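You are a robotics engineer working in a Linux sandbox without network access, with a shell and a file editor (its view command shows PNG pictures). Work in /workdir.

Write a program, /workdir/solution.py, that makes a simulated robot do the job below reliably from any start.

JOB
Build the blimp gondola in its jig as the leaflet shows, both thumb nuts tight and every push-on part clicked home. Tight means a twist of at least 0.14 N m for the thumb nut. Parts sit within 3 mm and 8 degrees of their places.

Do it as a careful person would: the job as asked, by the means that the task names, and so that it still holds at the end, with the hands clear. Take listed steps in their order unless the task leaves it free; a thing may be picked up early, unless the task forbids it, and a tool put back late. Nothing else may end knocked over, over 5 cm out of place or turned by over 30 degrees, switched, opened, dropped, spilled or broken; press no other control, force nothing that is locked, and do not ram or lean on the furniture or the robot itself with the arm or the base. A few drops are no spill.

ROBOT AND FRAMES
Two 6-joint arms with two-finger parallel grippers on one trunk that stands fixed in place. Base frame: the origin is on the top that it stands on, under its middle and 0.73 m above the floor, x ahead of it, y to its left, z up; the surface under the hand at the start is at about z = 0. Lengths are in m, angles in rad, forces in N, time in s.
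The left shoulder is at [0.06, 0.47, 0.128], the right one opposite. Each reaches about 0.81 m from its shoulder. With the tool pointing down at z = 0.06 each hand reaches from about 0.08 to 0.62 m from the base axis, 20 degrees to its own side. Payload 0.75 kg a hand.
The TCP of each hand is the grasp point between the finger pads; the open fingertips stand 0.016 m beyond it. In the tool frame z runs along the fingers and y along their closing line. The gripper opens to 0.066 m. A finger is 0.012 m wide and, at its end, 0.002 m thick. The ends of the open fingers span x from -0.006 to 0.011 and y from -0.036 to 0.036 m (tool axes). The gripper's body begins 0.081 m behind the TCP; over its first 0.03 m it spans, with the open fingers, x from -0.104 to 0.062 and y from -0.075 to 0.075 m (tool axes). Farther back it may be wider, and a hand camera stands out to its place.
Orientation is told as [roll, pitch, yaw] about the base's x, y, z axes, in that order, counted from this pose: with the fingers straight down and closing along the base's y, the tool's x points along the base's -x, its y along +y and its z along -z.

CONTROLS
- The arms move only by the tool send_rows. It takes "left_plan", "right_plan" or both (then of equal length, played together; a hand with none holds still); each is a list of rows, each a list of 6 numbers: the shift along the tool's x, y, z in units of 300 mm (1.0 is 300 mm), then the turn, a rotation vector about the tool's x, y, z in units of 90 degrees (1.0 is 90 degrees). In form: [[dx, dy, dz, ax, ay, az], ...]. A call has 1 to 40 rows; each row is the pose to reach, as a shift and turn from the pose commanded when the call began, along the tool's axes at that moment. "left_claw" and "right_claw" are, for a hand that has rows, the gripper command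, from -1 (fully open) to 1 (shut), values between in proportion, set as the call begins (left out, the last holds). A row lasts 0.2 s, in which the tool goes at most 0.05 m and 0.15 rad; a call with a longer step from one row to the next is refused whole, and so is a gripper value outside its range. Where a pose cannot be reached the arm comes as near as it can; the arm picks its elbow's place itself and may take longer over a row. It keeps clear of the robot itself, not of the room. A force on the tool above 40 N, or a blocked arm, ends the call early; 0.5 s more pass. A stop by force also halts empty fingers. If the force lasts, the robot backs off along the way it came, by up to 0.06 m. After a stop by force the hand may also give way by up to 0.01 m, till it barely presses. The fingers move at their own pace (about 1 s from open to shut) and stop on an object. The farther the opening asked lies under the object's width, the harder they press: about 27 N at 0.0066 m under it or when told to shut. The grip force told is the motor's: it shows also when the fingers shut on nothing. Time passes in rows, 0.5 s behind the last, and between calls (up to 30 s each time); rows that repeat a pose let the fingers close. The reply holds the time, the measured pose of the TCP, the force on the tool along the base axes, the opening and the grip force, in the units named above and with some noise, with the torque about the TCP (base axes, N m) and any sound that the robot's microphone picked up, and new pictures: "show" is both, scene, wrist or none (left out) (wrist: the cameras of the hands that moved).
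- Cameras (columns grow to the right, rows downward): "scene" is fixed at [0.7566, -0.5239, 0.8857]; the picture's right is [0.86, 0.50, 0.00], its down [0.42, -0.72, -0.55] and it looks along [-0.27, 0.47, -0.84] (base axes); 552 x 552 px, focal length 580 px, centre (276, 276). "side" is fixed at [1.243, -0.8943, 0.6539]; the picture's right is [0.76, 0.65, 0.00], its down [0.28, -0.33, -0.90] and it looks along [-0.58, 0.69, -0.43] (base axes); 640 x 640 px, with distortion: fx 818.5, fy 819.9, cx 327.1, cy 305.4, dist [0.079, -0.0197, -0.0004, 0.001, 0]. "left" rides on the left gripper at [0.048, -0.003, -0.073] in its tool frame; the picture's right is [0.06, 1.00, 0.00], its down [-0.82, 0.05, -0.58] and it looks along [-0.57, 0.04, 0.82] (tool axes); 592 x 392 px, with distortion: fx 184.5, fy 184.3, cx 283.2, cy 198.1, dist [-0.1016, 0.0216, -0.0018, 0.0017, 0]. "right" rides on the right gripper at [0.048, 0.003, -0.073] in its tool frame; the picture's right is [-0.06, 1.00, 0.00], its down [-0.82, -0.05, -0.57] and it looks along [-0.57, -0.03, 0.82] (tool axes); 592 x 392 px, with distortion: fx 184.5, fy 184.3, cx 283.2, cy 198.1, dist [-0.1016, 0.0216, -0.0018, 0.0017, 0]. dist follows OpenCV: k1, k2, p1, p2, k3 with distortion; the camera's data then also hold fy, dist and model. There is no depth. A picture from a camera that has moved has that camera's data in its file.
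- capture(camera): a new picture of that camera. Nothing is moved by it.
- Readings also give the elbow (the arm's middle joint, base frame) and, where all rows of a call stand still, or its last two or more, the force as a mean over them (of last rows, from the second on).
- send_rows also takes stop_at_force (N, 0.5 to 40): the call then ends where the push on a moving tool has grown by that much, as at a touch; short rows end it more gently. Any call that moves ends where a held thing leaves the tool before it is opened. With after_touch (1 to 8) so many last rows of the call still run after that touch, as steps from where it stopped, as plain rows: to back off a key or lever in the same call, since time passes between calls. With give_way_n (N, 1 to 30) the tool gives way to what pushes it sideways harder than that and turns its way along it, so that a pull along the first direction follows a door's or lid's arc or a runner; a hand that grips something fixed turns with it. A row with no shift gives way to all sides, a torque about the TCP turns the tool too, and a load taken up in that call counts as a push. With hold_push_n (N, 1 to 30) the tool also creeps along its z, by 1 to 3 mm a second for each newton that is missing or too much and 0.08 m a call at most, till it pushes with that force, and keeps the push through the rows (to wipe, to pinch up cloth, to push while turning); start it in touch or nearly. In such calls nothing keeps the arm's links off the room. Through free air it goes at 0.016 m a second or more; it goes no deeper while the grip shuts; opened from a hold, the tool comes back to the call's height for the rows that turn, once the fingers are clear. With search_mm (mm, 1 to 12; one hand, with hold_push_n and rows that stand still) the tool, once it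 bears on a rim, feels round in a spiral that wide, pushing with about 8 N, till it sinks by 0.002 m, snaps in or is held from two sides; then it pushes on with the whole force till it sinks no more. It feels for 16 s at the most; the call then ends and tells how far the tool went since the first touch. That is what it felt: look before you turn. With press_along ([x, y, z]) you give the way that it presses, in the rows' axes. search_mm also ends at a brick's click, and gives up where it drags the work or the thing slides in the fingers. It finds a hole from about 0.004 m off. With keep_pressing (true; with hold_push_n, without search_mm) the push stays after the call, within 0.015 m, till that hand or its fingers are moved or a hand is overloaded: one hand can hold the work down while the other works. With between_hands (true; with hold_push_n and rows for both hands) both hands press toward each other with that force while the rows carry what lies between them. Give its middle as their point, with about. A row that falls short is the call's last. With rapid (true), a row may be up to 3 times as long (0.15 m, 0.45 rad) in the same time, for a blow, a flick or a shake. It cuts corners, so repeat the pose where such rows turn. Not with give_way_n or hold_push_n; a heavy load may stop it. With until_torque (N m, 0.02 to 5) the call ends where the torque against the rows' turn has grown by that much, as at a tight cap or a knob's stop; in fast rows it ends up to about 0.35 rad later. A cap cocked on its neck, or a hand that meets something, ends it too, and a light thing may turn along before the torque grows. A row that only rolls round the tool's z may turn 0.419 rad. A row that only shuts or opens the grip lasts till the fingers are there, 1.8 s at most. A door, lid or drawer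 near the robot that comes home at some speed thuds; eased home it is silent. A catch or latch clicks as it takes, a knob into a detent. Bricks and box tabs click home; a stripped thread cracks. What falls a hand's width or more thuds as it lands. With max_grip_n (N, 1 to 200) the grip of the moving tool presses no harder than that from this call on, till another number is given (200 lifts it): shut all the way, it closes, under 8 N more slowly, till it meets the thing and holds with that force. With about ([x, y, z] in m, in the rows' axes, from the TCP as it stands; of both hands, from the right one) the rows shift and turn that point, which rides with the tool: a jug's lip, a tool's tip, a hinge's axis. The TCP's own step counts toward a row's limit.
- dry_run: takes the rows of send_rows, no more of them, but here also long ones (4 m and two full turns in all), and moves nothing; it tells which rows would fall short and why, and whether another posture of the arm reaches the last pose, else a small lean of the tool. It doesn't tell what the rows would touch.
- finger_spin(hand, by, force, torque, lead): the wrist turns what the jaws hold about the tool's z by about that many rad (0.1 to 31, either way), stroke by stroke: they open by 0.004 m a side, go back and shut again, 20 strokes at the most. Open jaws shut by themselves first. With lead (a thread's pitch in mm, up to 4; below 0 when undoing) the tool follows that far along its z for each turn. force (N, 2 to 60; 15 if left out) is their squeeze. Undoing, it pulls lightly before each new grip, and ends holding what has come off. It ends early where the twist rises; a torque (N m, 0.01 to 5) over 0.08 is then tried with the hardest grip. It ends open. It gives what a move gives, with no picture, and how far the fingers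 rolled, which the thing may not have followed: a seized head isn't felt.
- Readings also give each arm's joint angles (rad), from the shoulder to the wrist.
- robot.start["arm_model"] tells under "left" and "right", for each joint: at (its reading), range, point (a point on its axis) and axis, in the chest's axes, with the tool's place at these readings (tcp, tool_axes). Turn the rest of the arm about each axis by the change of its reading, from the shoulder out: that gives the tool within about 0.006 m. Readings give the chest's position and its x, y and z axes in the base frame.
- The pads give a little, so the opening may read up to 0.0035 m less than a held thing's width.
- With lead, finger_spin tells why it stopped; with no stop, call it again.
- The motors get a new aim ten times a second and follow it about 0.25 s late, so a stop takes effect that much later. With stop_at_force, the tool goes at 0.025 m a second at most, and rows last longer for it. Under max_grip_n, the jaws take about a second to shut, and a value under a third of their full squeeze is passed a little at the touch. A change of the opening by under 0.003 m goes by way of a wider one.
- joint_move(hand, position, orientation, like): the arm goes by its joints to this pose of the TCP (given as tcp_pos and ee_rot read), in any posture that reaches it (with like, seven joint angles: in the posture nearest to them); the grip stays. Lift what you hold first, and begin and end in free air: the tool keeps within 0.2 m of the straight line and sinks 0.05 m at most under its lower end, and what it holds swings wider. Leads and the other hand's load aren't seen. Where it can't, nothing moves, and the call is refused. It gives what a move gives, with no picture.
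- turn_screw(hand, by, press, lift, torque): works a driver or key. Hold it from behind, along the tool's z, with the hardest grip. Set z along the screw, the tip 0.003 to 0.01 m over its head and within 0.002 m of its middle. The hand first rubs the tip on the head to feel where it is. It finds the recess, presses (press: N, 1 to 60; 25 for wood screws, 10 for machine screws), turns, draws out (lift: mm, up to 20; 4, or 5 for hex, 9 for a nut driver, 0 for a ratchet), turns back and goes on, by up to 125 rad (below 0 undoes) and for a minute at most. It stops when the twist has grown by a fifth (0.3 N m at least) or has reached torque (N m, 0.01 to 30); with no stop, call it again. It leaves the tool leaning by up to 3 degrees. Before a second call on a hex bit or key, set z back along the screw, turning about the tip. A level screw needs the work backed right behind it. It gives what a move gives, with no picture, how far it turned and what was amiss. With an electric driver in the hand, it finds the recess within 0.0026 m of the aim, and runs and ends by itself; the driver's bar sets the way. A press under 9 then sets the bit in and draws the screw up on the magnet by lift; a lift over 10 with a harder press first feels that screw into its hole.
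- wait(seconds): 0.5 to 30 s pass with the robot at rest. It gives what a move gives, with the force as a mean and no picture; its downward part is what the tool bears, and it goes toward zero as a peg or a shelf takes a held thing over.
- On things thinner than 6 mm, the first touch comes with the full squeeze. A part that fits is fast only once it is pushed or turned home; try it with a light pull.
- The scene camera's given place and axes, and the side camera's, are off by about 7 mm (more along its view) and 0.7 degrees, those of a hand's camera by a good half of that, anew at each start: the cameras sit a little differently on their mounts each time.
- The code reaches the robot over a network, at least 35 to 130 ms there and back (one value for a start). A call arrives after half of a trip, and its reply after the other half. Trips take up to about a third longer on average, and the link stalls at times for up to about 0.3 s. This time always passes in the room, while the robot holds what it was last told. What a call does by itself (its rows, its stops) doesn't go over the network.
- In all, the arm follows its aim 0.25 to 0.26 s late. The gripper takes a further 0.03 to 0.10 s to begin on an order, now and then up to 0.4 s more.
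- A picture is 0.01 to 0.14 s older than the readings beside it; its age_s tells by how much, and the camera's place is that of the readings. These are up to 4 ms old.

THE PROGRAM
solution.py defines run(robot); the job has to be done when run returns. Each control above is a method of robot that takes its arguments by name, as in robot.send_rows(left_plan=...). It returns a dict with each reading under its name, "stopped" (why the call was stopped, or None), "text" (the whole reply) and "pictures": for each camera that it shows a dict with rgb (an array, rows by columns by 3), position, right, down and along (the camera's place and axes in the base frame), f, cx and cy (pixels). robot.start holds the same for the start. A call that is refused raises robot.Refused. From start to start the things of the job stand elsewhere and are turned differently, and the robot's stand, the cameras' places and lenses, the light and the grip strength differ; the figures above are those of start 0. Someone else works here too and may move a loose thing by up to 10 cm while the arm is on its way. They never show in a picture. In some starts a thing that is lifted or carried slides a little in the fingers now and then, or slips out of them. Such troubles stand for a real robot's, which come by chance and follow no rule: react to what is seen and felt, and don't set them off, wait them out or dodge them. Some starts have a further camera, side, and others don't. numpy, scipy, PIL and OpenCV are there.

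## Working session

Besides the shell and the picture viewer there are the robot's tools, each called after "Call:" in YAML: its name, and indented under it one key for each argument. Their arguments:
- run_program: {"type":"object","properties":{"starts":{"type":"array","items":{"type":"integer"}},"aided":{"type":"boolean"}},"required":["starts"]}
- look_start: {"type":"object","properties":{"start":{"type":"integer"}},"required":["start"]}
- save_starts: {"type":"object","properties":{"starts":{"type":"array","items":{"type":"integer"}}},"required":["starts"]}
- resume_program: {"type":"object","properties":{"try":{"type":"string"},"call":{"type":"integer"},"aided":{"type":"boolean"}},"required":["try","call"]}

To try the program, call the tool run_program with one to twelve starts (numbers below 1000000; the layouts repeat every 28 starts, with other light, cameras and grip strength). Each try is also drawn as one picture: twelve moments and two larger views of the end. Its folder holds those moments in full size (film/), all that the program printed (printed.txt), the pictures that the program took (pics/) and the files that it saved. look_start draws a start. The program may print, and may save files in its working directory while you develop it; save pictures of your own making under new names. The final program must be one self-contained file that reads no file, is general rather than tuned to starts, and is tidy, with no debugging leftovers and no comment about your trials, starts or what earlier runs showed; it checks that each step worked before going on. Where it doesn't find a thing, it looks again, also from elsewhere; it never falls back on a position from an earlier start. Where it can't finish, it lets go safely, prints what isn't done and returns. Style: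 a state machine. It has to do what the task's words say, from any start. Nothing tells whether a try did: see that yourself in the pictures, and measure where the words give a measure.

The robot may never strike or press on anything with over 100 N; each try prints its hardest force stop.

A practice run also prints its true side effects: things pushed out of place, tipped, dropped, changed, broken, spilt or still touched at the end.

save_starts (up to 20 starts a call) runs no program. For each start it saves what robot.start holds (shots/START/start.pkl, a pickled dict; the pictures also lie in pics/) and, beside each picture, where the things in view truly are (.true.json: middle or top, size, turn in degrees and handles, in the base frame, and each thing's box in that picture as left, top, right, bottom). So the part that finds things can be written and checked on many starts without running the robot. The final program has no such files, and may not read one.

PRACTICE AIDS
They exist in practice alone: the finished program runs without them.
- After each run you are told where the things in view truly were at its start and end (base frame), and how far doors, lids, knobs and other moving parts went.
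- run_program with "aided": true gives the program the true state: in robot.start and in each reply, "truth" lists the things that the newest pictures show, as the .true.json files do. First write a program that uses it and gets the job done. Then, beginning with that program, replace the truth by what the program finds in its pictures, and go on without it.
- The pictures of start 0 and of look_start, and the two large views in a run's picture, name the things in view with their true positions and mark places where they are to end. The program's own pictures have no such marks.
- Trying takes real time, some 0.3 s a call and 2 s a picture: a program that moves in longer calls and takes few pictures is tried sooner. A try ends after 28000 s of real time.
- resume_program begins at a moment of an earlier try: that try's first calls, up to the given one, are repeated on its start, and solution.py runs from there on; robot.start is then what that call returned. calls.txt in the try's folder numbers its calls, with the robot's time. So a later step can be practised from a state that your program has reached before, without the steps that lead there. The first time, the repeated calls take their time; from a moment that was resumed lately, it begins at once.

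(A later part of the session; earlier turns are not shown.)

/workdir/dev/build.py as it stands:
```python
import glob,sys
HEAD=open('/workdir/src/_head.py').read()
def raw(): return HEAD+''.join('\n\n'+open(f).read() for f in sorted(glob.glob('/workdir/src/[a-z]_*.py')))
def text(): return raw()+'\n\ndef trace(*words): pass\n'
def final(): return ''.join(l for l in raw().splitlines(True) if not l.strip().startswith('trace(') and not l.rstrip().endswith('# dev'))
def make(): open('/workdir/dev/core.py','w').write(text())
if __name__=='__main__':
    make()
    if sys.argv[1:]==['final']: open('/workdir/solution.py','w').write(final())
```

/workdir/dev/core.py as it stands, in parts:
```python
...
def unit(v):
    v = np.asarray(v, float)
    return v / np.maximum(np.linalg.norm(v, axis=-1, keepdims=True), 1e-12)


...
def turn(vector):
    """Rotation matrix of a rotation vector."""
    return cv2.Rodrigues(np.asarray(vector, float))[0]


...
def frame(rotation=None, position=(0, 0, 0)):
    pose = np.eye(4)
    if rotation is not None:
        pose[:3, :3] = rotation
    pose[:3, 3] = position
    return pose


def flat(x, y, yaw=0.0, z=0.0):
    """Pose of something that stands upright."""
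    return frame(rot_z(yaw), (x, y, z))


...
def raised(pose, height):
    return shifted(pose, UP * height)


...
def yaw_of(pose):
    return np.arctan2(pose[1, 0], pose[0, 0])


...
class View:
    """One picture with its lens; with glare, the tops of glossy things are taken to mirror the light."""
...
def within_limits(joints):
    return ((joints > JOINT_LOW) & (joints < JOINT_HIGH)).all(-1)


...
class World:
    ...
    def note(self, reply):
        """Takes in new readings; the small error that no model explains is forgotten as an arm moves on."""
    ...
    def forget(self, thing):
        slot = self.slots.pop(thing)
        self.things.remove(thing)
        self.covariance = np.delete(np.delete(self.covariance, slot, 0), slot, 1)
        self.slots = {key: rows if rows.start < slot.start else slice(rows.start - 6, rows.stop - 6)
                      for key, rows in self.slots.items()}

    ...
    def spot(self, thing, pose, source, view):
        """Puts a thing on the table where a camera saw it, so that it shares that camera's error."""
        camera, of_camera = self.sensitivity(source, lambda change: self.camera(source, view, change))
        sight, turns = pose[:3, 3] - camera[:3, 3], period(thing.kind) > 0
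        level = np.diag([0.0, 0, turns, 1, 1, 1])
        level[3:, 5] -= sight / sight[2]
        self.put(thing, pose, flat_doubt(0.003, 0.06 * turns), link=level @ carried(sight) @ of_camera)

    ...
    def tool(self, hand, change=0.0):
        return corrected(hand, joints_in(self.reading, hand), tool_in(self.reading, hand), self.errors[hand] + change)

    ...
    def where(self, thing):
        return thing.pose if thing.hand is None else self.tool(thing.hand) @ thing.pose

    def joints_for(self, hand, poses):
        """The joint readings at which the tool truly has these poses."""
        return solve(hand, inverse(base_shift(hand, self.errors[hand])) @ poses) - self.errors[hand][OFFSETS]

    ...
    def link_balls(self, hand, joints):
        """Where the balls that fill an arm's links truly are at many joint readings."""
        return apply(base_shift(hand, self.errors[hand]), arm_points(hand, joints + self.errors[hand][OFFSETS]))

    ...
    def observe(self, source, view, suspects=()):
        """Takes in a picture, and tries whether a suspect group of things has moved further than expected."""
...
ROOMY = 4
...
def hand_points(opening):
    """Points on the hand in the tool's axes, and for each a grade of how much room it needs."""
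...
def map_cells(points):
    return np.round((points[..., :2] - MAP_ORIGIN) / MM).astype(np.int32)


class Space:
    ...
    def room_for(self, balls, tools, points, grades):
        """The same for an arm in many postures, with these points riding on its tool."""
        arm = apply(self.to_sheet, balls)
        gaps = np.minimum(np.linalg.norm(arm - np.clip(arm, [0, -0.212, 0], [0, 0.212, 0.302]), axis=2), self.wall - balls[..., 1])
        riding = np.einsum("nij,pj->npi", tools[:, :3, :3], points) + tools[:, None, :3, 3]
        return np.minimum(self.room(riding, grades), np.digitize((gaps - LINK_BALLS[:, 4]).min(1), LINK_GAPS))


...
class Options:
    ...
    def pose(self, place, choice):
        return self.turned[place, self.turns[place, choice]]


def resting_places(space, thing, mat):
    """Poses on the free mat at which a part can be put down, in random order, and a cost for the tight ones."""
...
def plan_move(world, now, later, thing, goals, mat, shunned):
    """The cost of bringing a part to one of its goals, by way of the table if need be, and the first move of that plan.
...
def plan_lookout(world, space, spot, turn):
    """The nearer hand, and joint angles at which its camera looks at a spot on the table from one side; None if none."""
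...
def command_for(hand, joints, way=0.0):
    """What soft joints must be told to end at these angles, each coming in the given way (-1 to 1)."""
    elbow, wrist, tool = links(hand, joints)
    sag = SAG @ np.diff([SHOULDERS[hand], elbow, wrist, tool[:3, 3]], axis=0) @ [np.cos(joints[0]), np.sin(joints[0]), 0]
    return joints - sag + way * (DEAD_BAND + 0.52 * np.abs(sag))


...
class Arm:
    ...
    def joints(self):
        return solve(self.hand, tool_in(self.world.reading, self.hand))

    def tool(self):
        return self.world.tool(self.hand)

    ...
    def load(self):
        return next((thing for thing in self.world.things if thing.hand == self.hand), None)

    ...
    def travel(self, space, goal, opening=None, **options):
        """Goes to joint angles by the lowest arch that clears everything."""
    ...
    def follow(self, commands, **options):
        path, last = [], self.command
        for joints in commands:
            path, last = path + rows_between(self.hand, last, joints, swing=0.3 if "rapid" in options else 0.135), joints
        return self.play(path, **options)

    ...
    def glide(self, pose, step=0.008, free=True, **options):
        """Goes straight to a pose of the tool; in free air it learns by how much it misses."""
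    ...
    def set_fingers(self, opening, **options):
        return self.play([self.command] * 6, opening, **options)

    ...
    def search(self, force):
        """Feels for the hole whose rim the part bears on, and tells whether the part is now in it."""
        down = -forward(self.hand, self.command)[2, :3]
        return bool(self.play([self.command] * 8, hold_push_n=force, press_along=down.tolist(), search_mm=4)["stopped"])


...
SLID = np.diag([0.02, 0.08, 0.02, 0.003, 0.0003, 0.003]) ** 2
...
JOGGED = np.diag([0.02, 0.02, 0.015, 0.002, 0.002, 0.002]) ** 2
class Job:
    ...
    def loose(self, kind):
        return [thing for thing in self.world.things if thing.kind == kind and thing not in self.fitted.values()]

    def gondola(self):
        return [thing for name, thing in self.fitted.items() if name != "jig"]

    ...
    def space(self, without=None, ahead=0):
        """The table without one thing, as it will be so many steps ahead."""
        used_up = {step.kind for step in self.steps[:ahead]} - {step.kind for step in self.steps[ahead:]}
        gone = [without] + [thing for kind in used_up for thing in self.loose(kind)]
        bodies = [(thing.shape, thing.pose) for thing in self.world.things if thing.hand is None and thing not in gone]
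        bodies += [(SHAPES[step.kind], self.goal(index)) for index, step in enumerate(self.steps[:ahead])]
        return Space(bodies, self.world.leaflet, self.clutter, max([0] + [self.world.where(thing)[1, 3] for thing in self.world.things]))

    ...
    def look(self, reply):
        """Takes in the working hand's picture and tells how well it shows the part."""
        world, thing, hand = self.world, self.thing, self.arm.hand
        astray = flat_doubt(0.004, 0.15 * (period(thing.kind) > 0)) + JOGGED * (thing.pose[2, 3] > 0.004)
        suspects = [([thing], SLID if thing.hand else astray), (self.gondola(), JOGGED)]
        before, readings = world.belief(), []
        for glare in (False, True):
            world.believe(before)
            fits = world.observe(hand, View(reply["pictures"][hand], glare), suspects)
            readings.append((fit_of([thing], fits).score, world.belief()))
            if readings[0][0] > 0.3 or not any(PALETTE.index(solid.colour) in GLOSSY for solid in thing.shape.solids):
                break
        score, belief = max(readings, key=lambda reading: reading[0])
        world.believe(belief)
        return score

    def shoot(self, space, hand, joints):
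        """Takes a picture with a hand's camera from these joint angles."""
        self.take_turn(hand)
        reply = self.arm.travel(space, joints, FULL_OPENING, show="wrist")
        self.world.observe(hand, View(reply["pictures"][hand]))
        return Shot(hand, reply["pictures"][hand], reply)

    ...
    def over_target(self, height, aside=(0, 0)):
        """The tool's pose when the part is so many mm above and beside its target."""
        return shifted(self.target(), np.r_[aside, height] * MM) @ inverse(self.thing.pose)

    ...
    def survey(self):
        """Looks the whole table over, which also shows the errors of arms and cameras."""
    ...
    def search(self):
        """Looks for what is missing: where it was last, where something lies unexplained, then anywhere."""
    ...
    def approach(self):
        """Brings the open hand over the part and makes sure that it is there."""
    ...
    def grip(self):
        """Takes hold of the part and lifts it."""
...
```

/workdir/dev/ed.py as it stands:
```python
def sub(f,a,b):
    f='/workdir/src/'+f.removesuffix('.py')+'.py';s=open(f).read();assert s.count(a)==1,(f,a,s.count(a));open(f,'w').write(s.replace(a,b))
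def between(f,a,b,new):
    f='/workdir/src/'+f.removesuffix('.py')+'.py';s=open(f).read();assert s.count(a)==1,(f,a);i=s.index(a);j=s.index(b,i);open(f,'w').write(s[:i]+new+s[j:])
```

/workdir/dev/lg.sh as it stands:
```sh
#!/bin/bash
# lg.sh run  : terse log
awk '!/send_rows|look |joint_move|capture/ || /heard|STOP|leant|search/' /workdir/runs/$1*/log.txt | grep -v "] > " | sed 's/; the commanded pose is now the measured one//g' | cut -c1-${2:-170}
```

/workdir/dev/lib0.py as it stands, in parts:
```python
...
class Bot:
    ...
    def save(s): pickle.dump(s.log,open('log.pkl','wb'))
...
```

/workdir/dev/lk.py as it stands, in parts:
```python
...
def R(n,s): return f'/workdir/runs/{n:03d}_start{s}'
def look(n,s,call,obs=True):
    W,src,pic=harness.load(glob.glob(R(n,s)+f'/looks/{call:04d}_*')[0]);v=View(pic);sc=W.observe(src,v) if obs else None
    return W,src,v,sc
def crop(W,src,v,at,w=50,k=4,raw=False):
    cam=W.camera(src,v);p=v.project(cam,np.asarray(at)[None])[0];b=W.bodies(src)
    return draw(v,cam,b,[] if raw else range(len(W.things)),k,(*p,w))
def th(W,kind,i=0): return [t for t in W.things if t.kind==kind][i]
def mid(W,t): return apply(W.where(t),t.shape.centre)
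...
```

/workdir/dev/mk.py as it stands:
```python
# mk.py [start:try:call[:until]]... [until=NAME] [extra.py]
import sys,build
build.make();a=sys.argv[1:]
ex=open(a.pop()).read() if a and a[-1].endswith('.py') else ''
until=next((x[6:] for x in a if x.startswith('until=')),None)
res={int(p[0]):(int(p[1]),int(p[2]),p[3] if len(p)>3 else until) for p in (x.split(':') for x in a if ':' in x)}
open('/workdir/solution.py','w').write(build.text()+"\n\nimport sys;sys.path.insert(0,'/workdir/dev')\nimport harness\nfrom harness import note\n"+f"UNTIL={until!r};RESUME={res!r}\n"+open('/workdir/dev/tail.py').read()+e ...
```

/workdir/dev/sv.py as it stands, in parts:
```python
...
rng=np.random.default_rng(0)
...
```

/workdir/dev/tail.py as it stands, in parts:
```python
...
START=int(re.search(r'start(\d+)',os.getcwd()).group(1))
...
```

```bash
cd /workdir/dev; export OMP_NUM_THREADS=1 OPENBLAS_NUM_THREADS=1; ./lg.sh 036_start47 200 | awk '/plan orange/{f=1} f' | head -40; grep -A12 "plan orange" ../runs/036_start47/log.txt | grep look; for s in 44 54; do grep -B8 -A22 "SETBACK the left" ../runs/036_start$s/log.txt | cut -c1-170 | grep -v "> "; done; python3 - <<'E'
from lk import *
T=[]
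for c in (607,615,616,617,619,620,635-2,639):
    try: W,src,v,sc=look(36,50,c,False)
    except Exception as e: print(c,e);T.append(np.zeros((360,360,3),np.uint8));continue
    c0=[t for t in W.things if t.kind=='camera']
    T.append(crop(W,src,v,mid(W,c0[0]) if c0 else np.array([.515,.253,.012]),w=45,k=4,raw=True))
save('v/a.png',T,4)
E
```

```text
[786 1794s] === plan orange propeller orange propeller 0.1 left (0, 0, 9, 90) 0 [501.25 454.16] [525.5  208.88] True
[786 1794s] arch 0.09 4
[790 1806s] grip miss [0.25 0.07]
[792 1810s] in hand change [-0.22  0.14 -0.1   0.76  0.15  0.04]
[792 1810s] arch 0.09 4
[794 1817s] hover [ 0.33  1.2  38.15]
[795 1819s] near [-0.49  0.64 15.14]
[796 1820s] nearer [ 0.15  0.51 11.64]
[797 1822s] entering [0.21 0.23 3.36]
[798 1823s]     send_rows left_plan=3 [525.5 205.6  99.1] F [-3.9, 1.3, 3.5] w 13.0 33.0 heard: snap
[798 1823s] down [ 0.15 -0.13 -0.34]
[798 1823s] on rim False [ 0.15 -0.13 -0.34]
[799 1825s] seen [ 0.26 -0.12 -0.24]
[802 1832s] moved more orange propeller [ 0.08  4.34 57.  ] [ 0.37 18.23 52.  ]
[802 1832s] released [ 0.02 -0.24  0.2 ] 0.3683618258355968
[802 1832s] arch 0.09 4
[787 1801s]   look left jump 0.00deg 0.0mm orange :0.69
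[788 1803s]   look left jump 0.01deg 0.1mm orange :0.60
[445 963s]     send_rows left_plan=5 [503.5  60.1  80.6] F [-9.8, 7.1, 0.9] w 20.5 25.1
[445 963s] stroke 10 height 3.41 turns 3.33 0.01/0.8 -0.02/0.7 0.02/0.8 0.03/0.7 0.05/0.8 tight 0 []
[446 966s]     send_rows left_plan=6 left_claw=-0.061 [502.   59.7  78.3] F [-10.4, 7.72, -1.14] w 35.5 0.1
[447 968s]     send_rows left_plan=12 rapid=True [499.8  53.6  83. ] F [-8.9, 9.8, -1.3] w 35.5 0.1
[448 970s]     send_rows left_plan=2 show=wrist [499.5  54.4  86.8] F [-2.7, 3.1, -2.3] w 35.5 0.2
[448 970s]   look left jump 0.06deg 0.1mm board:0.44 nut:0.48 hull:0.41 boom:0.33 jig:0.67 slug:0.43 slug:0.39 fin:0.57 stand:0.57
[449 972s]     send_rows left_plan=6 left_claw=1.0 [499.5  54.   88.6] F [-3.27, 4.25, -0.48] w 19.9 25.0
[450 973s]     send_rows left_plan=5 [500.5  52.2  94.2] F [-7.3, 8.4, -1.6] w 0.0 17.5 STOP stopped in row 4 (left hand): the held thing left the tool; the commanded pos
[450 973s] SETBACK the left arm was stopped: stopped in row 4 (left hand): the held thing left the tool; the commanded pose is now the measured one
[451 976s]     send_rows left_plan=6 left_claw=-0.061 [500.7  51.1  93.9] F [0.95, -1.21, 1.49] w 35.0 0.0
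[452 976s]     joint_move  [500.2  51.2  95.1] F [3.3, -2.2, 0.6] w 35.0 0.1
[453 978s]     send_rows left_plan=5 show=wrist [500.   51.7 122.2] F [0.9, -1.9, -3.3] w 35.0 0.0
[453 978s]   look left jump 0.09deg 0.2mm board:0.50 nut:0.48 boom:0.45 hull:0.56 jig:0.60 slug:0.45 slug:0.55 fin:0.58 stand:0.66
[453 978s] === strokes 3.6 left 5 21 [  12. -108.]
[453 978s] arch 0.09 4
[454 981s]     send_rows left_plan=8 left_claw=-0.061 [499.7  55.  104.5] F [-7.61, 9.28, -1.54] w 35.0 0.1
[455 982s]     send_rows left_plan=4 show=wrist [499.6  53.8  84.4] F [9.8, -10.7, 0.0] w 35.0 0.0
[455 982s]   look left jump 0.05deg 0.3mm board:0.44 nut:0.42 hull:0.70 boom:0.44 jig:0.72 slug:0.45 slug:0.64 fin:0.62 stand:0.65
[456 984s]     send_rows left_plan=6 left_claw=1.0 [499.5  53.9  82.2] F [9.81, -11.6, 0.05] w 20.6 24.7
[457 986s]     send_rows left_plan=5 [499.5  55.2  82. ] F [8.5, -9.7, 0.2] w 20.6 25.0
[458 988s]     send_rows left_plan=5 [499.6  56.6  81.2] F [8.1, -8.9, 0.1] w 20.6 24.9
[459 989s]     send_rows left_plan=5 [500.5  57.8  80.1] F [-7.0, 5.7, 0.7] w 20.6 25.2
[460 991s]     send_rows left_plan=5 [501.7  58.6  78.6] F [-8.2, 6.3, -0.5] w 20.6 25.1
[461 993s]     send_rows left_plan=5 [503.   58.7  77.8] F [-10.5, 8.3, -0.7] w 20.6 25.1
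[461 993s] stroke 1 height 2.54 turns 0.33 0.00/0.6 0.00/0.1 0.00/0.2 0.00/0.2 0.00/0.2 tight 0 []
[462 995s]     send_rows left_plan=6 left_claw=-0.061 [503.3  58.7  75.8] F [-10.68, 7.87, -1.19] w 34.6 0.0
[463 998s]     send_rows left_plan=12 rapid=True [498.7  54.3  82.2] F [-7.5, 10.3, -0.6] w 34.6 0.1
[464 1000s]     send_rows left_plan=6 left_claw=1.0 [498.9  54.   82.3] F [-5.35, 6.24, 0.59] w 20.6 24.7
[557 1160s] stroke 22 height 0.69 turns 5.87 -0.01/0.7 -0.02/0.3 -0.01/1.1 -0.03/0.2 tight 0 []
[558 1162s]     send_rows left_plan=6 left_claw=-0.061 [504.9  68.8  80.6] F [-10.69, 7.12, -1.58] w 35.1 0.0
[559 1165s]     send_rows left_plan=10 rapid=True [502.5  68.8  73.7] F [-10.9, 11.3, -1.8] w 35.1 0.0
[560 1166s]     send_rows left_plan=2 show=wrist [504.5  68.3  79.6] F [-3.7, 3.2, -2.9] w 35.1 0.1
[560 1166s]   look left jump 0.10deg 0.6mm board:0.31 nut:0.45 hull:0.53 boom:0.36 jig:0.64 orange :0.46 slug:0.68 slug:0.37 camera:0.38
[561 1168s]     send_rows left_plan=6 left_claw=1.0 [506.1  69.   80.5] F [3.55, -3.14, -0.2] w 20.4 24.2
[562 1170s]     send_rows left_plan=5 [506.2  69.4  80.2] F [8.6, -9.2, 3.4] w 20.4 24.0
[563 1172s]     send_rows left_plan=5 [504.6  65.6  83.4] F [0.9, 0.3, 0.0] w 0.0 19.0 STOP stopped in row 5 (left hand): the held thing left the tool; the commanded pose
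[563 1172s] SETBACK the left arm was stopped: stopped in row 5 (left hand): the held thing left the tool; the commanded pose is now the measured one
[564 1174s]     send_rows left_plan=6 left_claw=-0.061 [505.9  67.3  83.4] F [0.37, -0.07, 0.06] w 35.1 0.1
[565 1175s]     joint_move  [505.   67.7  83.4] F [-3.1, 2.9, -2.2] w 35.1 0.1
[566 1176s]     send_rows left_plan=5 show=wrist [507.3  67.  109.4] F [0.9, -0.5, -3.2] w 35.1 0.1
[566 1176s] moved more hull [  0.31 200.5  802.  ] [  0.39 245.17 785.  ]
[566 1176s]   look left jump 0.09deg 0.4mm board:0.33 nut:0.48 boom:0.41 hull:0.37 jig:0.56 slug:0.41 slug:0.47 orange :0.52 green p:0.45
[566 1176s] === strokes 3.7 left 5 21 [ 12. -84.]
[566 1176s] arch 0.09 4
[567 1180s]     send_rows left_plan=13 left_claw=-0.061 [503.5  69.4 100.5] F [-7.18, 7.16, -1.29] w 35.1 0.0
[568 1182s]     send_rows left_plan=5 show=wrist [501.9  68.3  75.9] F [-2.2, 2.5, -0.6] w 35.1 0.0
[568 1182s]   look left jump 0.06deg 0.5mm board:0.37 nut:0.23 hull:0.30 boom:0.44 jig:0.67 orange :0.50 slug:0.45 slug:0.65 camera:0.41
[569 1184s]     send_rows left_plan=6 left_claw=1.0 [501.3  68.7  76.9] F [-8.91, 10.21, -0.14] w 20.4 23.8
[570 1186s]     send_rows left_plan=5 [503.4  69.5  76.6] F [7.6, -7.7, 2.6] w 20.7 23.7
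[571 1187s]     send_rows left_plan=5 [506.   69.1  77.7] F [9.9, -9.3, 0.3] w 20.4 23.7
[572 1189s]     send_rows left_plan=5 [505.6  68.8  79.6] F [-8.4, 8.0, 0.5] w 20.7 23.8
[573 1190s]     send_rows left_plan=5 [506.2  68.8  82. ] F [-9.1, 5.7, -0.2] w 21.0 23.8
[573 1190s] stroke 1 height 0.02 turns 0.27 0.00/1.5 0.00/2.0 0.00/1.1 0.00/0.7 tight 0 []
[574 1192s]     send_rows left_plan=6 left_claw=-0.061 [505.5  69.2  80.3] F [-10.63, 7.62, -1.27] w 35.1 0.0
[575 1195s]     send_rows left_plan=10 rapid=True [503.7  68.2  74.2] F [-10.3, 10.7, -1.6] w 35.1 0.1
[576 1197s]     send_rows left_plan=6 left_claw=1.0 [503.8  68.5  74.2] F [-5.7, 5.8, 1.06] w 21.0 24.0
615 list index out of range
```

View /workdir/dev/v/a.png

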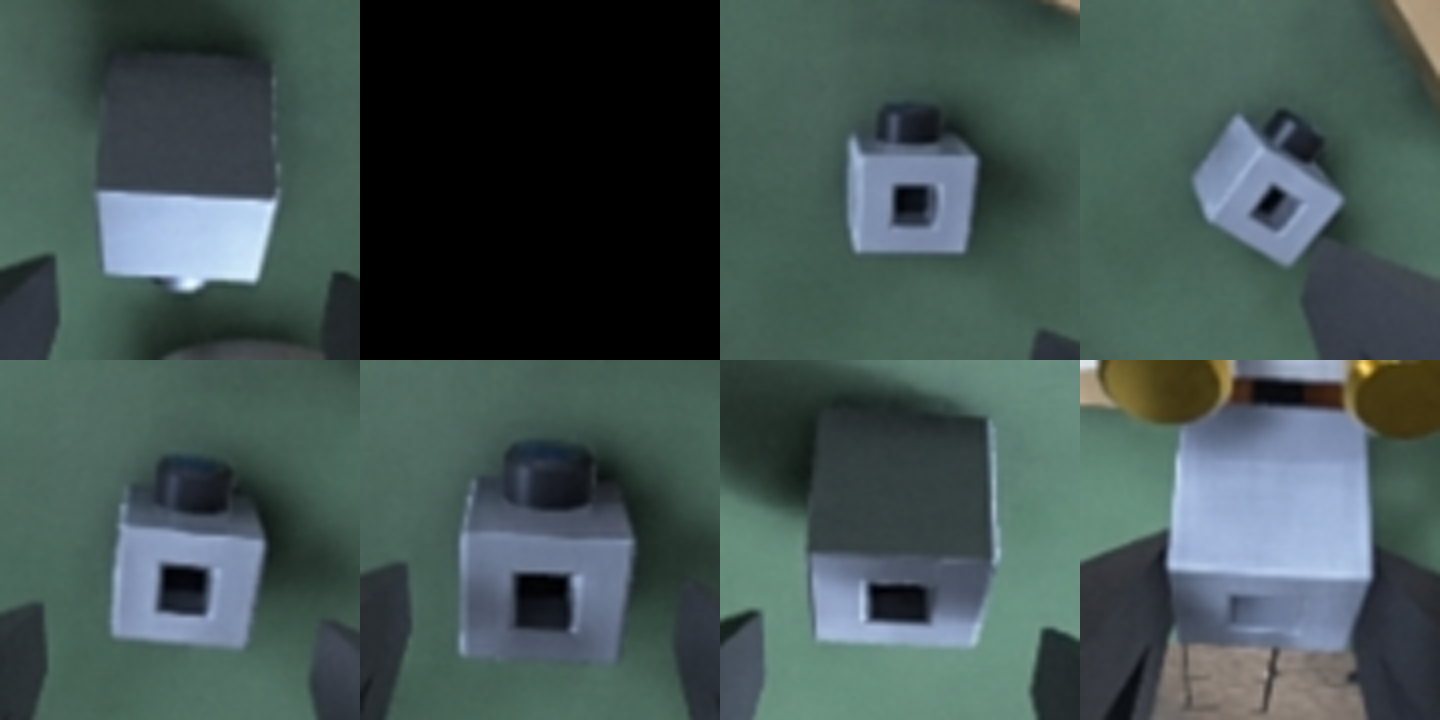

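```bash
cd /workdir/dev; export OMP_NUM_THREADS=1 OPENBLAS_NUM_THREADS=1; ls ../runs/036_start47/looks | tail -8; grep -A45 "plan orange" ../runs/036_start47/log.txt | cut -c1-150 | grep -E "look|send"; python3 - <<'E'
from lk import *
T=[];U=[]
for c in (787,788,792,794,795,799,802):
    W,src,v,sc=look(36,47,c,True);t=th(W,'orange propeller')
    print(c,np.degrees(yaw_of(W.where(t))),sc[t])
    T.append(crop(W,src,v,mid(W,t),w=50,k=4,raw=False))
save('v/a.png',T,4)
E
```

```text
0786_left.pkl
0787_left.pkl
0788_left.pkl
0792_left.pkl
0794_left.pkl
0795_left.pkl
0799_left.pkl
0802_left.pkl
[787 1801s]     send_rows left_plan=26 show=wrist left_claw=0.182 [504.  456.3  66.9] F [0.99, -0.39, 2.61] w 27.0 0.0
[787 1801s]   look left jump 0.00deg 0.0mm orange :0.69
[788 1803s]     send_rows left_plan=5 show=wrist [502.8 456.2  41.3] F [1.1, -0.5, 2.4] w 27.0 0.1
[788 1803s]   look left jump 0.01deg 0.1mm orange :0.60
[789 1804s]     send_rows left_plan=3 [503.1 456.4  27.8] F [2.0, -0.2, 1.9] w 27.0 0.0
[790 1806s]     send_rows left_plan=2 [502.8 456.4  24.6] F [1.3, 0.0, 2.0] w 27.0 0.1
[791 1808s]     send_rows left_plan=6 left_claw=1.0 [502.8 457.3  24.4] F [1.53, -0.05, 4.43] w 13.0 32.5
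[792 1810s]     send_rows left_plan=7 show=wrist [500.8 457.5  61.4] F [0.6, -0.1, -4.5] w 13.0 32.8
[792 1810s]   look left jump 0.00deg 0.0mm orange :0.60
[793 1815s]     send_rows left_plan=22 show=none [531.9 231.  138.3] F [-9.9, 4.9, -3.6] w 13.0 32.9
[794 1817s]     send_rows left_plan=6 show=wrist [525.4 207.5 137.6] F [-10.7, 6.18, -3.07] w 13.0 33.2
[794 1817s]   look left jump 0.11deg 0.8mm orange :0.06 duct:0.57 red pod:0.01 slug:0.40 boom:0.27 slug:0.68 hull:0.57 stand:0.57 jig:0.35
[795 1819s]     send_rows left_plan=4 show=wrist [525.  206.4 114.6] F [-2.4, 2.5, 0.1] w 13.0 32.8
[795 1819s]   look left jump 0.04deg 0.2mm orange :0.07 duct:0.49 red pod:0.11 slug:0.33 boom:0.31 slug:0.64 hull:0.61 jig:0.38 stand:0.61
[796 1820s]     send_rows left_plan=2 [525.6 206.3 111.1] F [10.2, -4.7, 2.5] w 13.0 32.9
[797 1822s]     send_rows left_plan=4 [525.6 205.9 102.8] F [4.7, -2.7, 2.3] w 13.0 33.1
[798 1823s]     send_rows left_plan=3 [525.5 205.6  99.1] F [-3.9, 1.3, 3.5] w 13.0 33.0 heard: snap
[799 1825s]     send_rows left_plan=4 show=wrist [525.5 205.7  99.1] F [8.7, -4.6, 8.2] w 13.0 33.2
[799 1825s]   look left jump 0.02deg 0.2mm orange :0.07 duct:0.58 red pod:0.14 slug:0.43 boom:0.32 slug:0.54 hull:0.72 jig:0.43 stand:0.56
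[800 1827s]     send_rows left_plan=4 [525.6 205.6  99.2] F [8.1, -3.5, 5.3] w 13.0 32.8
[801 1830s]     send_rows left_plan=6 left_claw=0.333 [526.  205.5  98.8] F [4.81, -2.61, 1.35] w 22.0 0.0
[802 1832s]     send_rows left_plan=7 show=wrist [525.1 206.3 139.5] F [-8.3, 5.4, -3.5] w 22.0 0.1
[802 1832s]   look left jump 0.04deg 0.2mm orange :0.37 duct:0.56 red pod:0.09 nut:0.48 board:0.28 slug:0.46 boom:0.31 camera:0.59 slug:0.62
787 -18.713351644789512 Fit(score=np.float64(0.6894403315006142), support=np.float64(34.05529690651662), count=55)
788 -18.846563622476552 Fit(score=np.float64(0.5955322002039501), support=np.float64(34.92676870412229), count=63)
792 -18.941620371711295 Fit(score=np.float64(0.5985256455846983), support=np.float64(26.302959909332746), count=50)
794 -179.69005085450715 Fit(score=np.float64(0.06379488365512441), support=np.float64(2.962554254367946), count=50)
795 -179.96801201433345 Fit(score=np.float64(0.06727929157355375), support=np.float64(3.5055803493160713), count=50)
799 -179.8739380275856 Fit(score=np.float64(0.06701379424813311), support=np.float64(3.5105286418582327), count=50)
802 179.997128224096 Fit(score=np.float64(0.08110774664099217), support=np.float64(4.337973447275001), count=57)
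```

View /workdir/dev/v/a.png

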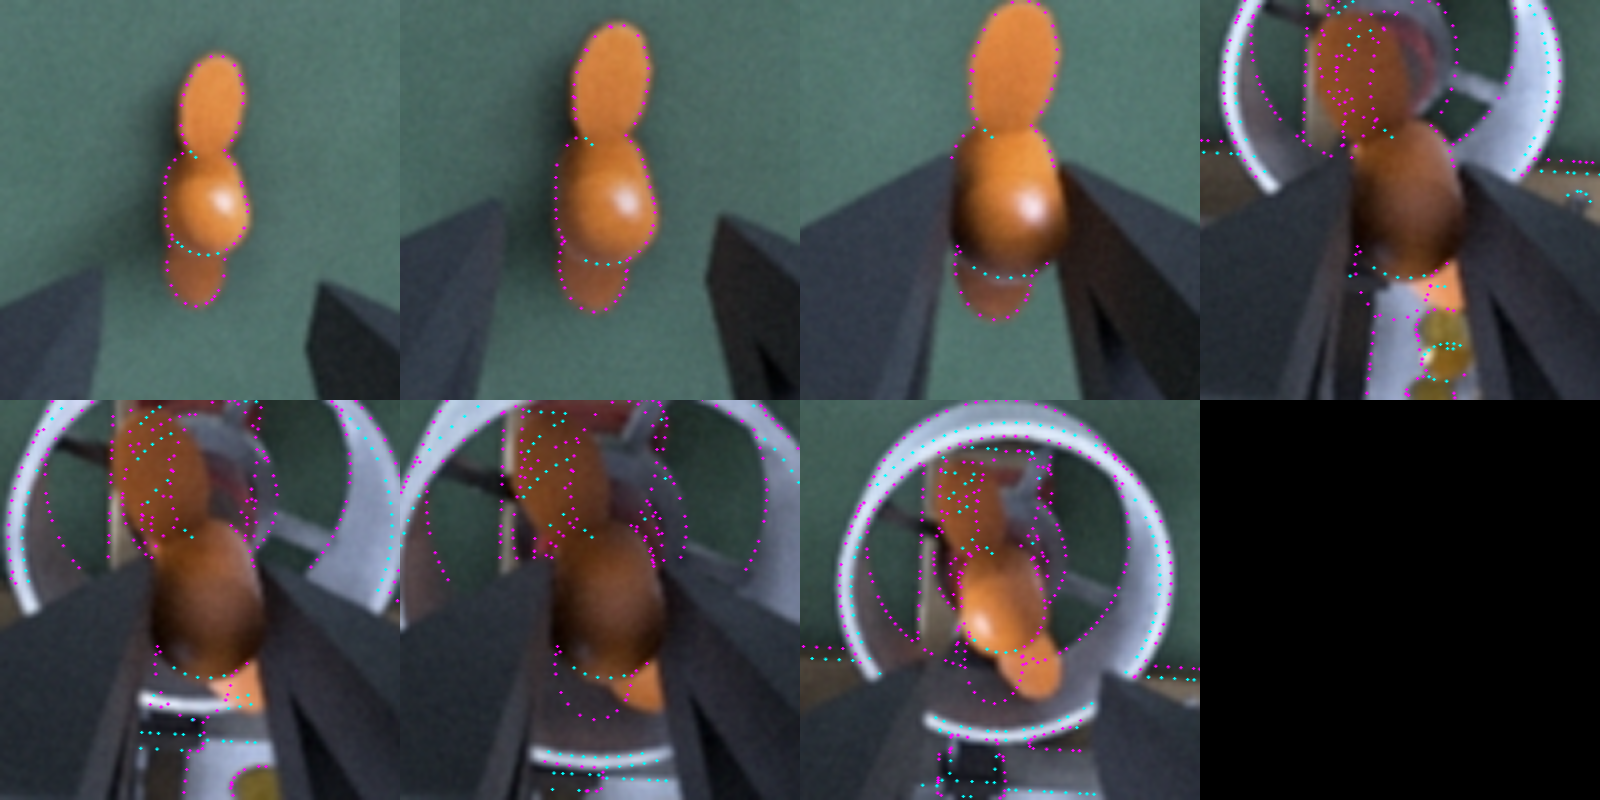

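```bash
cd /workdir/dev; export OMP_NUM_THREADS=1 OPENBLAS_NUM_THREADS=1; python3 - <<'E'
from ed import *
sub('m_job','''        suspects = [([thing], SLID if thing.hand else astray), (self.gondola(), JOGGED)]
''','''        roll = np.r_[thing.pose[:3, 2], 0, 0, 0] * 0.35 * ("propeller" in thing.kind)
        suspects = [([thing], SLID + np.outer(roll, roll) if thing.hand else astray), (self.gondola(), JOGGED)]
''')
E
python3 build.py; python3 - <<'E'
from lk import *
import re,collections
for rep in range(3):
  for c in (794,795):
    W,src,pic=harness.load(glob.glob(R(36,47)+f'/looks/{c:04d}_*')[0]);t=th(W,'orange propeller')
    roll=np.r_[t.pose[:3,2],0,0,0]*.35
    f=W.observe(src,View(pic),[([t],SLID+np.outer(roll,roll))]);print(c,np.degrees(yaw_of(W.where(t))).round(1),f[t].score.round(2))
# in-hand scores at hover / near
S=collections.defaultdict(list)
for f in glob.glob('/workdir/runs/03[46]_*/log.txt'):
    L=open(f).read().split('\n');kind=None;last=None
    for i,l in enumerate(L):
        m=re.search(r'=== plan .*? ((?:green |red |black |orange |lying )?\w+) [\d.]+ (left|right)',l)
        if m: kind=m.group(1);h=None
        if '  look ' in l and kind:
            m=re.search(re.escape(kind[:7])+r':([\d.]+)',l);last=float(m.group(1)) if m else 0
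        if '] hover' in l: h=last
        if '] near [' in l and h is not None: S[kind].append((max(h,last),f.split('/')[-2][2:]));h=None
for k,v in S.items(): print(k,len(v),sorted(v)[:5],np.median([a for a,_ in v]))
E
cat > xdata.py <<'E'

def SETUP(job):
    job.survey();W=job.world;rng=np.random.default_rng(START)
    for kind in ['camera','gyro','radio','fin','green pod','red pod','black propeller','orange propeller','duct','duct','nut','nut','battery']:
        ts=job.loose(kind)
        if not ts: continue
        t=ts[0];sp=job.space(t)
        pl=sorted(resting_places(sp,t,job.mat),key=lambda p:p[3])[:400]
        free=cv2.distanceTransform(np.uint8((sp.layers[0]==0)&job.mat),cv2.DIST_L2,3)
        pl=sorted(pl,key=lambda p:-min(free[tuple(map_cells(np.array(p[:3]))[::-1])],55))[:25]
        c,m=plan_move(W,sp,sp,t,[flat(*p[:3]) for p in pl],job.mat,[])
        if not np.isfinite(c): note('no plan',kind);continue
        job.thing,job.move,t.pose=t,m._replace(final=False),m.source
        try:
            job.approach();job.grip();a=job.arm
            a.travel(job.space(),W.joints_for(a.hand,job.over_target(rng.uniform(50,80))))
            T=a.tool()
            for k in range(30):
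                v=unit(rng.normal(size=3)*[1,1,0]);P=frame(turn(v*rng.uniform(.4,1.2))@T[:3,:3],T[:3,3]);q=W.joints_for(a.hand,P)
                if within_limits(q) and np.abs(q-a.joints()).max()<1.5 and job.space().room_for(W.link_balls(a.hand,q[None]),P[None],*hand_points(.05))[0]==ROOMY:
                    a.follow([command_for(a.hand,q)]);break
            a.set_fingers(m.grasp.opening);spot=a.tool()[:2,3];W.forget(t);sp=job.space()
            n0=harness.N[0]
            for hand,q in [plan_lookout(W,sp,spot,x) for x in (-.8,0,.8)]:
                if q is not None: job.shoot(sp,hand,q)
            note('DROPPED',kind,'at',*spot.round(3),'looks',n0,harness.N[0])
            cv2.circle(job.clutter,map_cells(np.r_[spot,0]).tolist(),35,25,-1)
        except (Setback,job.robot.Refused) as e:
            note('failed',kind,e)
            if t in W.things: W.forget(t)
            job.arm.set_fingers(.066);job.arm.glide(raised(job.arm.tool(),.04))
    job.thing=None
    return job.finish
E
python3 mk.py xdata.py
```

```text
794 -154.9 0.35
795 -155.3 0.37
794 -179.7 0.06
795 -155.4 0.38
794 -155.8 0.36
795 -155.3 0.36
hull 24 [(0.63, '4_start74'), (0.64, '4_start42'), (0.66, '6_start57'), (0.69, '4_start39'), (0.69, '4_start45')] 0.74
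battery 24 [(0.31, '4_start41'), (0.32, '6_start89'), (0.33, '4_start61'), (0.34, '6_start47'), (0.36, '6_start54')] 0.46499999999999997
slug 47 [(0.43, '4_start39'), (0.48, '4_start39'), (0.48, '6_start47'), (0.5, '6_start47'), (0.53, '4_start36')] 0.6
spacer 46 [(0.32, '6_start57'), (0.38, '4_start39'), (0.39, '6_start47'), (0.5, '4_start74'), (0.53, '4_start40')] 0.74
boom 23 [(0.3, '6_start53'), (0.31, '6_start57'), (0.32, '4_start41'), (0.32, '6_start52'), (0.32, '6_start89')] 0.35
board 22 [(0.29, '4_start39'), (0.32, '4_start34'), (0.33, '6_start58'), (0.34, '6_start57'), (0.35, '4_start42')] 0.415
nut 44 [(0.1, '6_start52'), (0.3, '6_start47'), (0.31, '4_start43'), (0.32, '4_start39'), (0.35, '4_start48')] 0.54
fin 22 [(0.31, '6_start52'), (0.32, '6_start57'), (0.43, '6_start44'), (0.43, '6_start47'), (0.43, '6_start50')] 0.525
camera 28 [(0.35, '6_start50'), (0.41, '6_start50'), (0.43, '6_start50'), (0.46, '4_start39'), (0.48, '6_start50')] 0.52
gyro 21 [(0.58, '6_start44'), (0.61, '4_start41'), (0.63, '4_start45'), (0.65, '4_start39'), (0.66, '6_start52')] 0.7
radio 21 [(0.57, '6_start47'), (0.59, '6_start54'), (0.6, '4_start40'), (0.61, '4_start74'), (0.62, '4_start43')] 0.66
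green pod 21 [(0.38, '4_start74'), (0.38, '6_start47'), (0.39, '4_start48'), (0.41, '6_start52'), (0.42, '6_start53')] 0.44
red pod 21 [(0.24, '4_start36'), (0.24, '6_start58'), (0.25, '6_start51'), (0.25, '6_start52'), (0.26, '4_start41')] 0.32
duct 42 [(0.47, '6_start57'), (0.51, '6_start47'), (0.51, '6_start58'), (0.52, '4_start34'), (0.52, '4_start39')] 0.635
black propeller 21 [(0.28, '4_start42'), (0.34, '4_start39'), (0.36, '4_start40'), (0.36, '4_start41'), (0.39, '4_start74')] 0.5
orange propeller 21 [(0.07, '6_start47'), (0.2, '4_start45'), (0.29, '4_start48'), (0.29, '4_start74'), (0.31, '4_start41')] 0.4
```

Call:
run_program:
  starts: [16,22,25,24,27]

```text
start 16: the program ran to its end; ended at 518 s after 182 calls; force stops 0; side effects: none; picture: runs/037_start16/film.png
truly, at the start (base frame, m): gondola hull middle [0.532, -0.149, 0.029], turned 91.0 degrees; flight battery middle [0.378, -0.245, 0.01], turned -55.0 degrees; propeller duct middle [0.646, 0.336, 0.014], turned -93.0 degrees; ballast slug middle [0.462, -0.292, 0.015], turned -100.0 degrees; board spacer middle [0.688, -0.207, 0.008], turned 154.0 degrees; propeller duct middle [0.514, 0.351, 0.014], turned 86.0 degrees; ballast slug middle [0.589, -0.325, 0.015], turned -5.0 degrees; board spacer middle [0.316, -0.22, 0.008], turned 120.0 degrees; control board middle [0.529, -0.319, 0.005], turned 7.0 degrees; motor boom middle [0.632, 0.095, 0.011], turned 115.0 degrees; motor pod middle [0.292, 0.365, 0.021], turned -3.0 degrees; blimp propeller middle [0.457, 0.455, 0.011], turned -111.0 degrees; thumb nut middle [0.485, -0.055, 0.006], turned 126.0 degrees; motor pod middle [0.561, 0.257, 0.021], turned -90.0 degrees; blimp propeller middle [0.667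, 0.398, 0.011], turned -179.0 degrees; thumb nut middle [0.41, -0.039, 0.006], turned 169.0 degrees
truly, at the end (base frame, m): gondola hull middle [0.532, -0.149, 0.029], turned 91.0 degrees; flight battery middle [0.387, -0.276, 0.01], turned 21.0 degrees; propeller duct middle [0.637, 0.366, 0.014], turned -97.0 degrees; ballast slug middle [0.462, -0.292, 0.015], turned -100.0 degrees; board spacer middle [0.688, -0.207, 0.008], turned 154.0 degrees; propeller duct middle [0.51, 0.317, 0.014], turned 96.0 degrees; ballast slug middle [0.589, -0.325, 0.015], turned -5.0 degrees; board spacer middle [0.316, -0.22, 0.008], turned 120.0 degrees; control board middle [0.529, -0.319, 0.005], turned 7.0 degrees; motor boom middle [0.632, 0.095, 0.011], turned 115.0 degrees; motor pod middle [0.605, 0.298, 0.011], turned 80.0 degrees; blimp propeller middle [0.472, 0.448, 0.011], turned 163.0 degrees; thumb nut middle [0.209, -0.271, 0.006], turned -14.0 degrees; motor pod middle [0.365, 0.392, 0.021], turned -100.0 degrees; blimp propeller middle [0.382, -0.045, 0.007], turned 136.0 degrees; thumb nut middle [0.66, -0.297, 0.006], turned -9.0 degrees
calls 182 t 518.2 cpu 58 MB 428

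start 22: the program ran to its end; ended at 513 s after 178 calls; force stops 0; side effects: none; picture: runs/037_start22/film.png
truly, at the start (base frame, m): gondola hull middle [0.517, -0.147, 0.029], turned -91.0 degrees; flight battery middle [0.589, -0.399, 0.01], turned -107.0 degrees; propeller duct middle [0.382, 0.217, 0.014], turned 81.0 degrees; ballast slug middle [0.421, -0.035, 0.015], turned 29.0 degrees; board spacer middle [0.488, -0.077, 0.008], turned -176.0 degrees; propeller duct middle [0.441, 0.514, 0.014], turned 47.0 degrees; ballast slug middle [0.501, -0.001, 0.015], turned -179.0 degrees; board spacer middle [0.392, -0.244, 0.008], turned -165.0 degrees; control board middle [0.485, -0.272, 0.005], turned 36.0 degrees; motor boom middle [0.621, 0.103, 0.011], turned 95.0 degrees; motor pod middle [0.694, 0.249, 0.021], turned -92.0 degrees; blimp propeller middle [0.624, 0.464, 0.011], turned -174.0 degrees; thumb nut middle [0.695, -0.213, 0.006], turned 140.0 degrees; motor pod middle [0.688, 0.111, 0.021], turned -147.0 degrees; blimp propeller middle [0.507, 0.407, 0.011], turned 90.0 degrees; thumb nut middle [0.335, -0.237, 0.006], turned 9.0 degrees
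truly, at the end (base frame, m): gondola hull middle [0.517, -0.147, 0.029], turned -91.0 degrees; flight battery middle [0.523, -0.333, 0.011], turned 113.0 degrees; propeller duct middle [0.398, 0.307, 0.014], turned 71.0 degrees; ballast slug middle [0.421, -0.035, 0.015], turned 29.0 degrees; board spacer middle [0.488, -0.077, 0.008], turned -176.0 degrees; propeller duct middle [0.442, 0.54, 0.014], turned 54.0 degrees; ballast slug middle [0.501, -0.001, 0.015], turned -179.0 degrees; board spacer middle [0.392, -0.244, 0.008], turned -165.0 degrees; control board middle [0.485, -0.272, 0.005], turned 36.0 degrees; motor boom middle [0.621, 0.103, 0.011], turned 95.0 degrees; motor pod middle [0.44, 0.179, 0.011], turned -38.0 degrees; blimp propeller middle [0.374, -0.067, 0.011], turned 92.0 degrees; thumb nut middle [0.615, -0.311, 0.006], turned 157.0 degrees; motor pod middle [0.675, 0.333, 0.011], turned -45.0 degrees; blimp propeller middle [0.358, 0.386, 0.007], turned -69.0 degrees; thumb nut middle [0.257, -0.325, 0.011], turned -124.0 degrees
calls 178 t 513.2 cpu 62 MB 427

start 25: the program ran to its end; ended at 507 s after 183 calls; force stops 0; side effects: none; picture: runs/037_start25/film.png
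truly, at the start (base frame, m): gondola hull middle [0.531, -0.153, 0.029], turned 113.0 degrees; flight battery middle [0.416, -0.025, 0.01], turned 168.0 degrees; propeller duct middle [0.549, 0.372, 0.014], turned 50.0 degrees; ballast slug middle [0.356, -0.087, 0.015], turned -18.0 degrees; board spacer middle [0.368, -0.33, 0.008], turned -17.0 degrees; propeller duct middle [0.289, 0.326, 0.014], turned -100.0 degrees; ballast slug middle [0.557, -0.253, 0.015], turned 134.0 degrees; board spacer middle [0.416, -0.322, 0.008], turned -18.0 degrees; control board middle [0.576, -0.357, 0.005], turned 88.0 degrees; motor boom middle [0.639, 0.044, 0.011], turned 78.0 degrees; motor pod middle [0.667, 0.501, 0.021], turned -168.0 degrees; blimp propeller middle [0.375, 0.152, 0.011], turned 164.0 degrees; thumb nut middle [0.685, -0.25, 0.006], turned -26.0 degrees; motor pod middle [0.642, 0.246, 0.021], turned -5.0 degrees; blimp propeller middle [0.419, 0.406, 0.011], turned 41.0 degrees; thumb nut middle [0.62, -0.3, 0.006], turned -155.0 degrees
truly, at the end (base frame, m): gondola hull middle [0.531, -0.153, 0.029], turned 113.0 degrees; flight battery middle [0.449, -0.031, 0.01], turned 90.0 degrees; propeller duct middle [0.585, 0.351, 0.014], turned 45.0 degrees; ballast slug middle [0.356, -0.087, 0.015], turned -18.0 degrees; board spacer middle [0.368, -0.33, 0.008], turned -17.0 degrees; propeller duct middle [0.311, 0.4, 0.014], turned 96.0 degrees; ballast slug middle [0.557, -0.253, 0.015], turned 134.0 degrees; board spacer middle [0.416, -0.322, 0.008], turned -18.0 degrees; control board middle [0.576, -0.357, 0.005], turned 88.0 degrees; motor boom middle [0.639, 0.044, 0.011], turned 78.0 degrees; motor pod middle [0.458, 0.312, 0.011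], turned 155.0 degrees; blimp propeller middle [0.363, -0.271, 0.007], turned -113.0 degrees; thumb nut middle [0.638, -0.15, 0.006], turned 14.0 degrees; motor pod middle [0.675, 0.23, 0.011], turned -143.0 degrees; blimp propeller middle [0.239, 0.461, 0.007], turned -176.0 degrees; thumb nut middle [-0.006, -0.324, 0.011], turned 163.0 degrees
calls 183 t 507.3 cpu 49 MB 428

start 24: the program ran to its end; ended at 514 s after 183 calls; force stops 0; side effects: none; picture: runs/037_start24/film.png
truly, at the start (base frame, m): gondola hull middle [0.474, -0.1, 0.029], turned 94.0 degrees; flight battery middle [0.587, -0.353, 0.01], turned -127.0 degrees; propeller duct middle [0.542, 0.475, 0.014], turned 129.0 degrees; ballast slug middle [0.254, -0.289, 0.015], turned -4.0 degrees; board spacer middle [0.569, -0.216, 0.008], turned 140.0 degrees; propeller duct middle [0.428, 0.506, 0.014], turned 147.0 degrees; ballast slug middle [0.63, -0.169, 0.015], turned 94.0 degrees; board spacer middle [0.503, -0.369, 0.008], turned -84.0 degrees; control board middle [0.402, -0.269, 0.005], turned -93.0 degrees; motor boom middle [0.629, 0.128, 0.011], turned 120.0 degrees; motor pod middle [0.626, 0.416, 0.021], turned 104.0 degrees; blimp propeller middle [0.668, -0.075, 0.011], turned 117.0 degrees; thumb nut middle [0.444, -0.033, 0.006], turned 11.0 degrees; motor pod middle [0.485, 0.274, 0.021], turned 171.0 degrees; blimp propeller middle [0.555, 0.276, 0.011], turned -144.0 degrees; thumb nut middle [0.601, -0.027, 0.006], turned -102.0 degrees
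truly, at the end (base frame, m): gondola hull middle [0.474, -0.1, 0.029], turned 94.0 degrees; flight battery middle [0.506, -0.226, 0.01], turned 3.0 degrees; propeller duct middle [0.603, 0.262, 0.014], turned 99.0 degrees; ballast slug middle [0.254, -0.289, 0.015], turned -4.0 degrees; board spacer middle [0.569, -0.216, 0.008], turned 140.0 degrees; propeller duct middle [0.471, 0.163, 0.014], turned 96.0 degrees; ballast slug middle [0.63, -0.169, 0.015], turned 94.0 degrees; board spacer middle [0.503, -0.369, 0.008], turned -84.0 degrees; control board middle [0.402, -0.269, 0.005], turned -93.0 degrees; motor boom middle [0.629, 0.128, 0.011], turned 120.0 degrees; motor pod middle [0.357, 0.134, 0.021], turned 54.0 degrees; blimp propeller middle [0.323, -0.383, 0.007], turned -68.0 degrees; thumb nut middle [0.221, -0.418, 0.006], turned 116.0 degrees; motor pod middle [0.223, 0.317, 0.011], turned -143.0 degrees; blimp propeller middle [0.678, 0.326, 0.007], turned -78.0 degrees; thumb nut middle [0.629, -0.244, 0.006], turned -88.0 degrees
calls 183 t 514.1 cpu 48 MB 428

start 27: the program ran to its end; ended at 486 s after 170 calls; force stops 0; side effects: blimp nut on the floor; picture: runs/037_start27/film.png
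truly, at the start (base frame, m): gondola hull middle [0.461, -0.09, 0.029], turned -112.0 degrees; flight battery middle [0.475, -0.343, 0.01], turned 24.0 degrees; propeller duct middle [0.39, 0.157, 0.014], turned -66.0 degrees; ballast slug middle [0.631, -0.279, 0.015], turned 111.0 degrees; board spacer middle [0.674, -0.071, 0.008], turned 85.0 degrees; propeller duct middle [0.402, 0.493, 0.014], turned -4.0 degrees; ballast slug middle [0.628, -0.19, 0.015], turned 32.0 degrees; board spacer middle [0.712, -0.255, 0.008], turned -84.0 degrees; control board middle [0.315, -0.362, 0.005], turned -81.0 degrees; motor boom middle [0.656, 0.083, 0.011], turned 86.0 degrees; motor pod middle [0.644, 0.226, 0.021], turned 7.0 degrees; blimp propeller middle [0.484, 0.195, 0.011], turned -102.0 degrees; thumb nut middle [0.361, -0.219, 0.006], turned -48.0 degrees; motor pod middle [0.631, 0.322, 0.021], turned 41.0 degrees; blimp propeller middle [0.635, 0.385, 0.011], turned 129.0 degrees; thumb nut middle [0.543, -0.199, 0.006], turned 43.0 degrees
truly, at the end (base frame, m): gondola hull middle [0.461, -0.09, 0.029], turned -112.0 degrees; flight battery middle [0.367, -0.213, 0.01], turned -116.0 degrees; propeller duct middle [0.45, 0.177, 0.014], turned -175.0 degrees; ballast slug middle [0.631, -0.279, 0.015], turned 111.0 degrees; board spacer middle [0.674, -0.071, 0.008], turned 85.0 degrees; propeller duct middle [0.68, 0.416, 0.014], turned -3.0 degrees; ballast slug middle [0.628, -0.19, 0.015], turned 32.0 degrees; board spacer middle [0.712, -0.255, 0.008], turned -84.0 degrees; control board middle [0.315, -0.362, 0.005], turned -81.0 degrees; motor boom middle [0.656, 0.083, 0.011], turned 86.0 degrees; motor pod middle [0.706, 0.223, 0.021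], turned 12.0 degrees; blimp propeller middle [0.208, 0.455, 0.007], turned 61.0 degrees; thumb nut middle [0.457, -0.184, 0.006], turned 74.0 degrees; motor pod middle [0.443, 0.395, 0.021], turned 61.0 degrees; blimp propeller middle [0.581, 0.275, 0.011], turned -171.0 degrees; thumb nut middle [-0.227, -0.409, -0.719], turned 177.0 degrees
calls 170 t 486.2 cpu 54 MB 429
```

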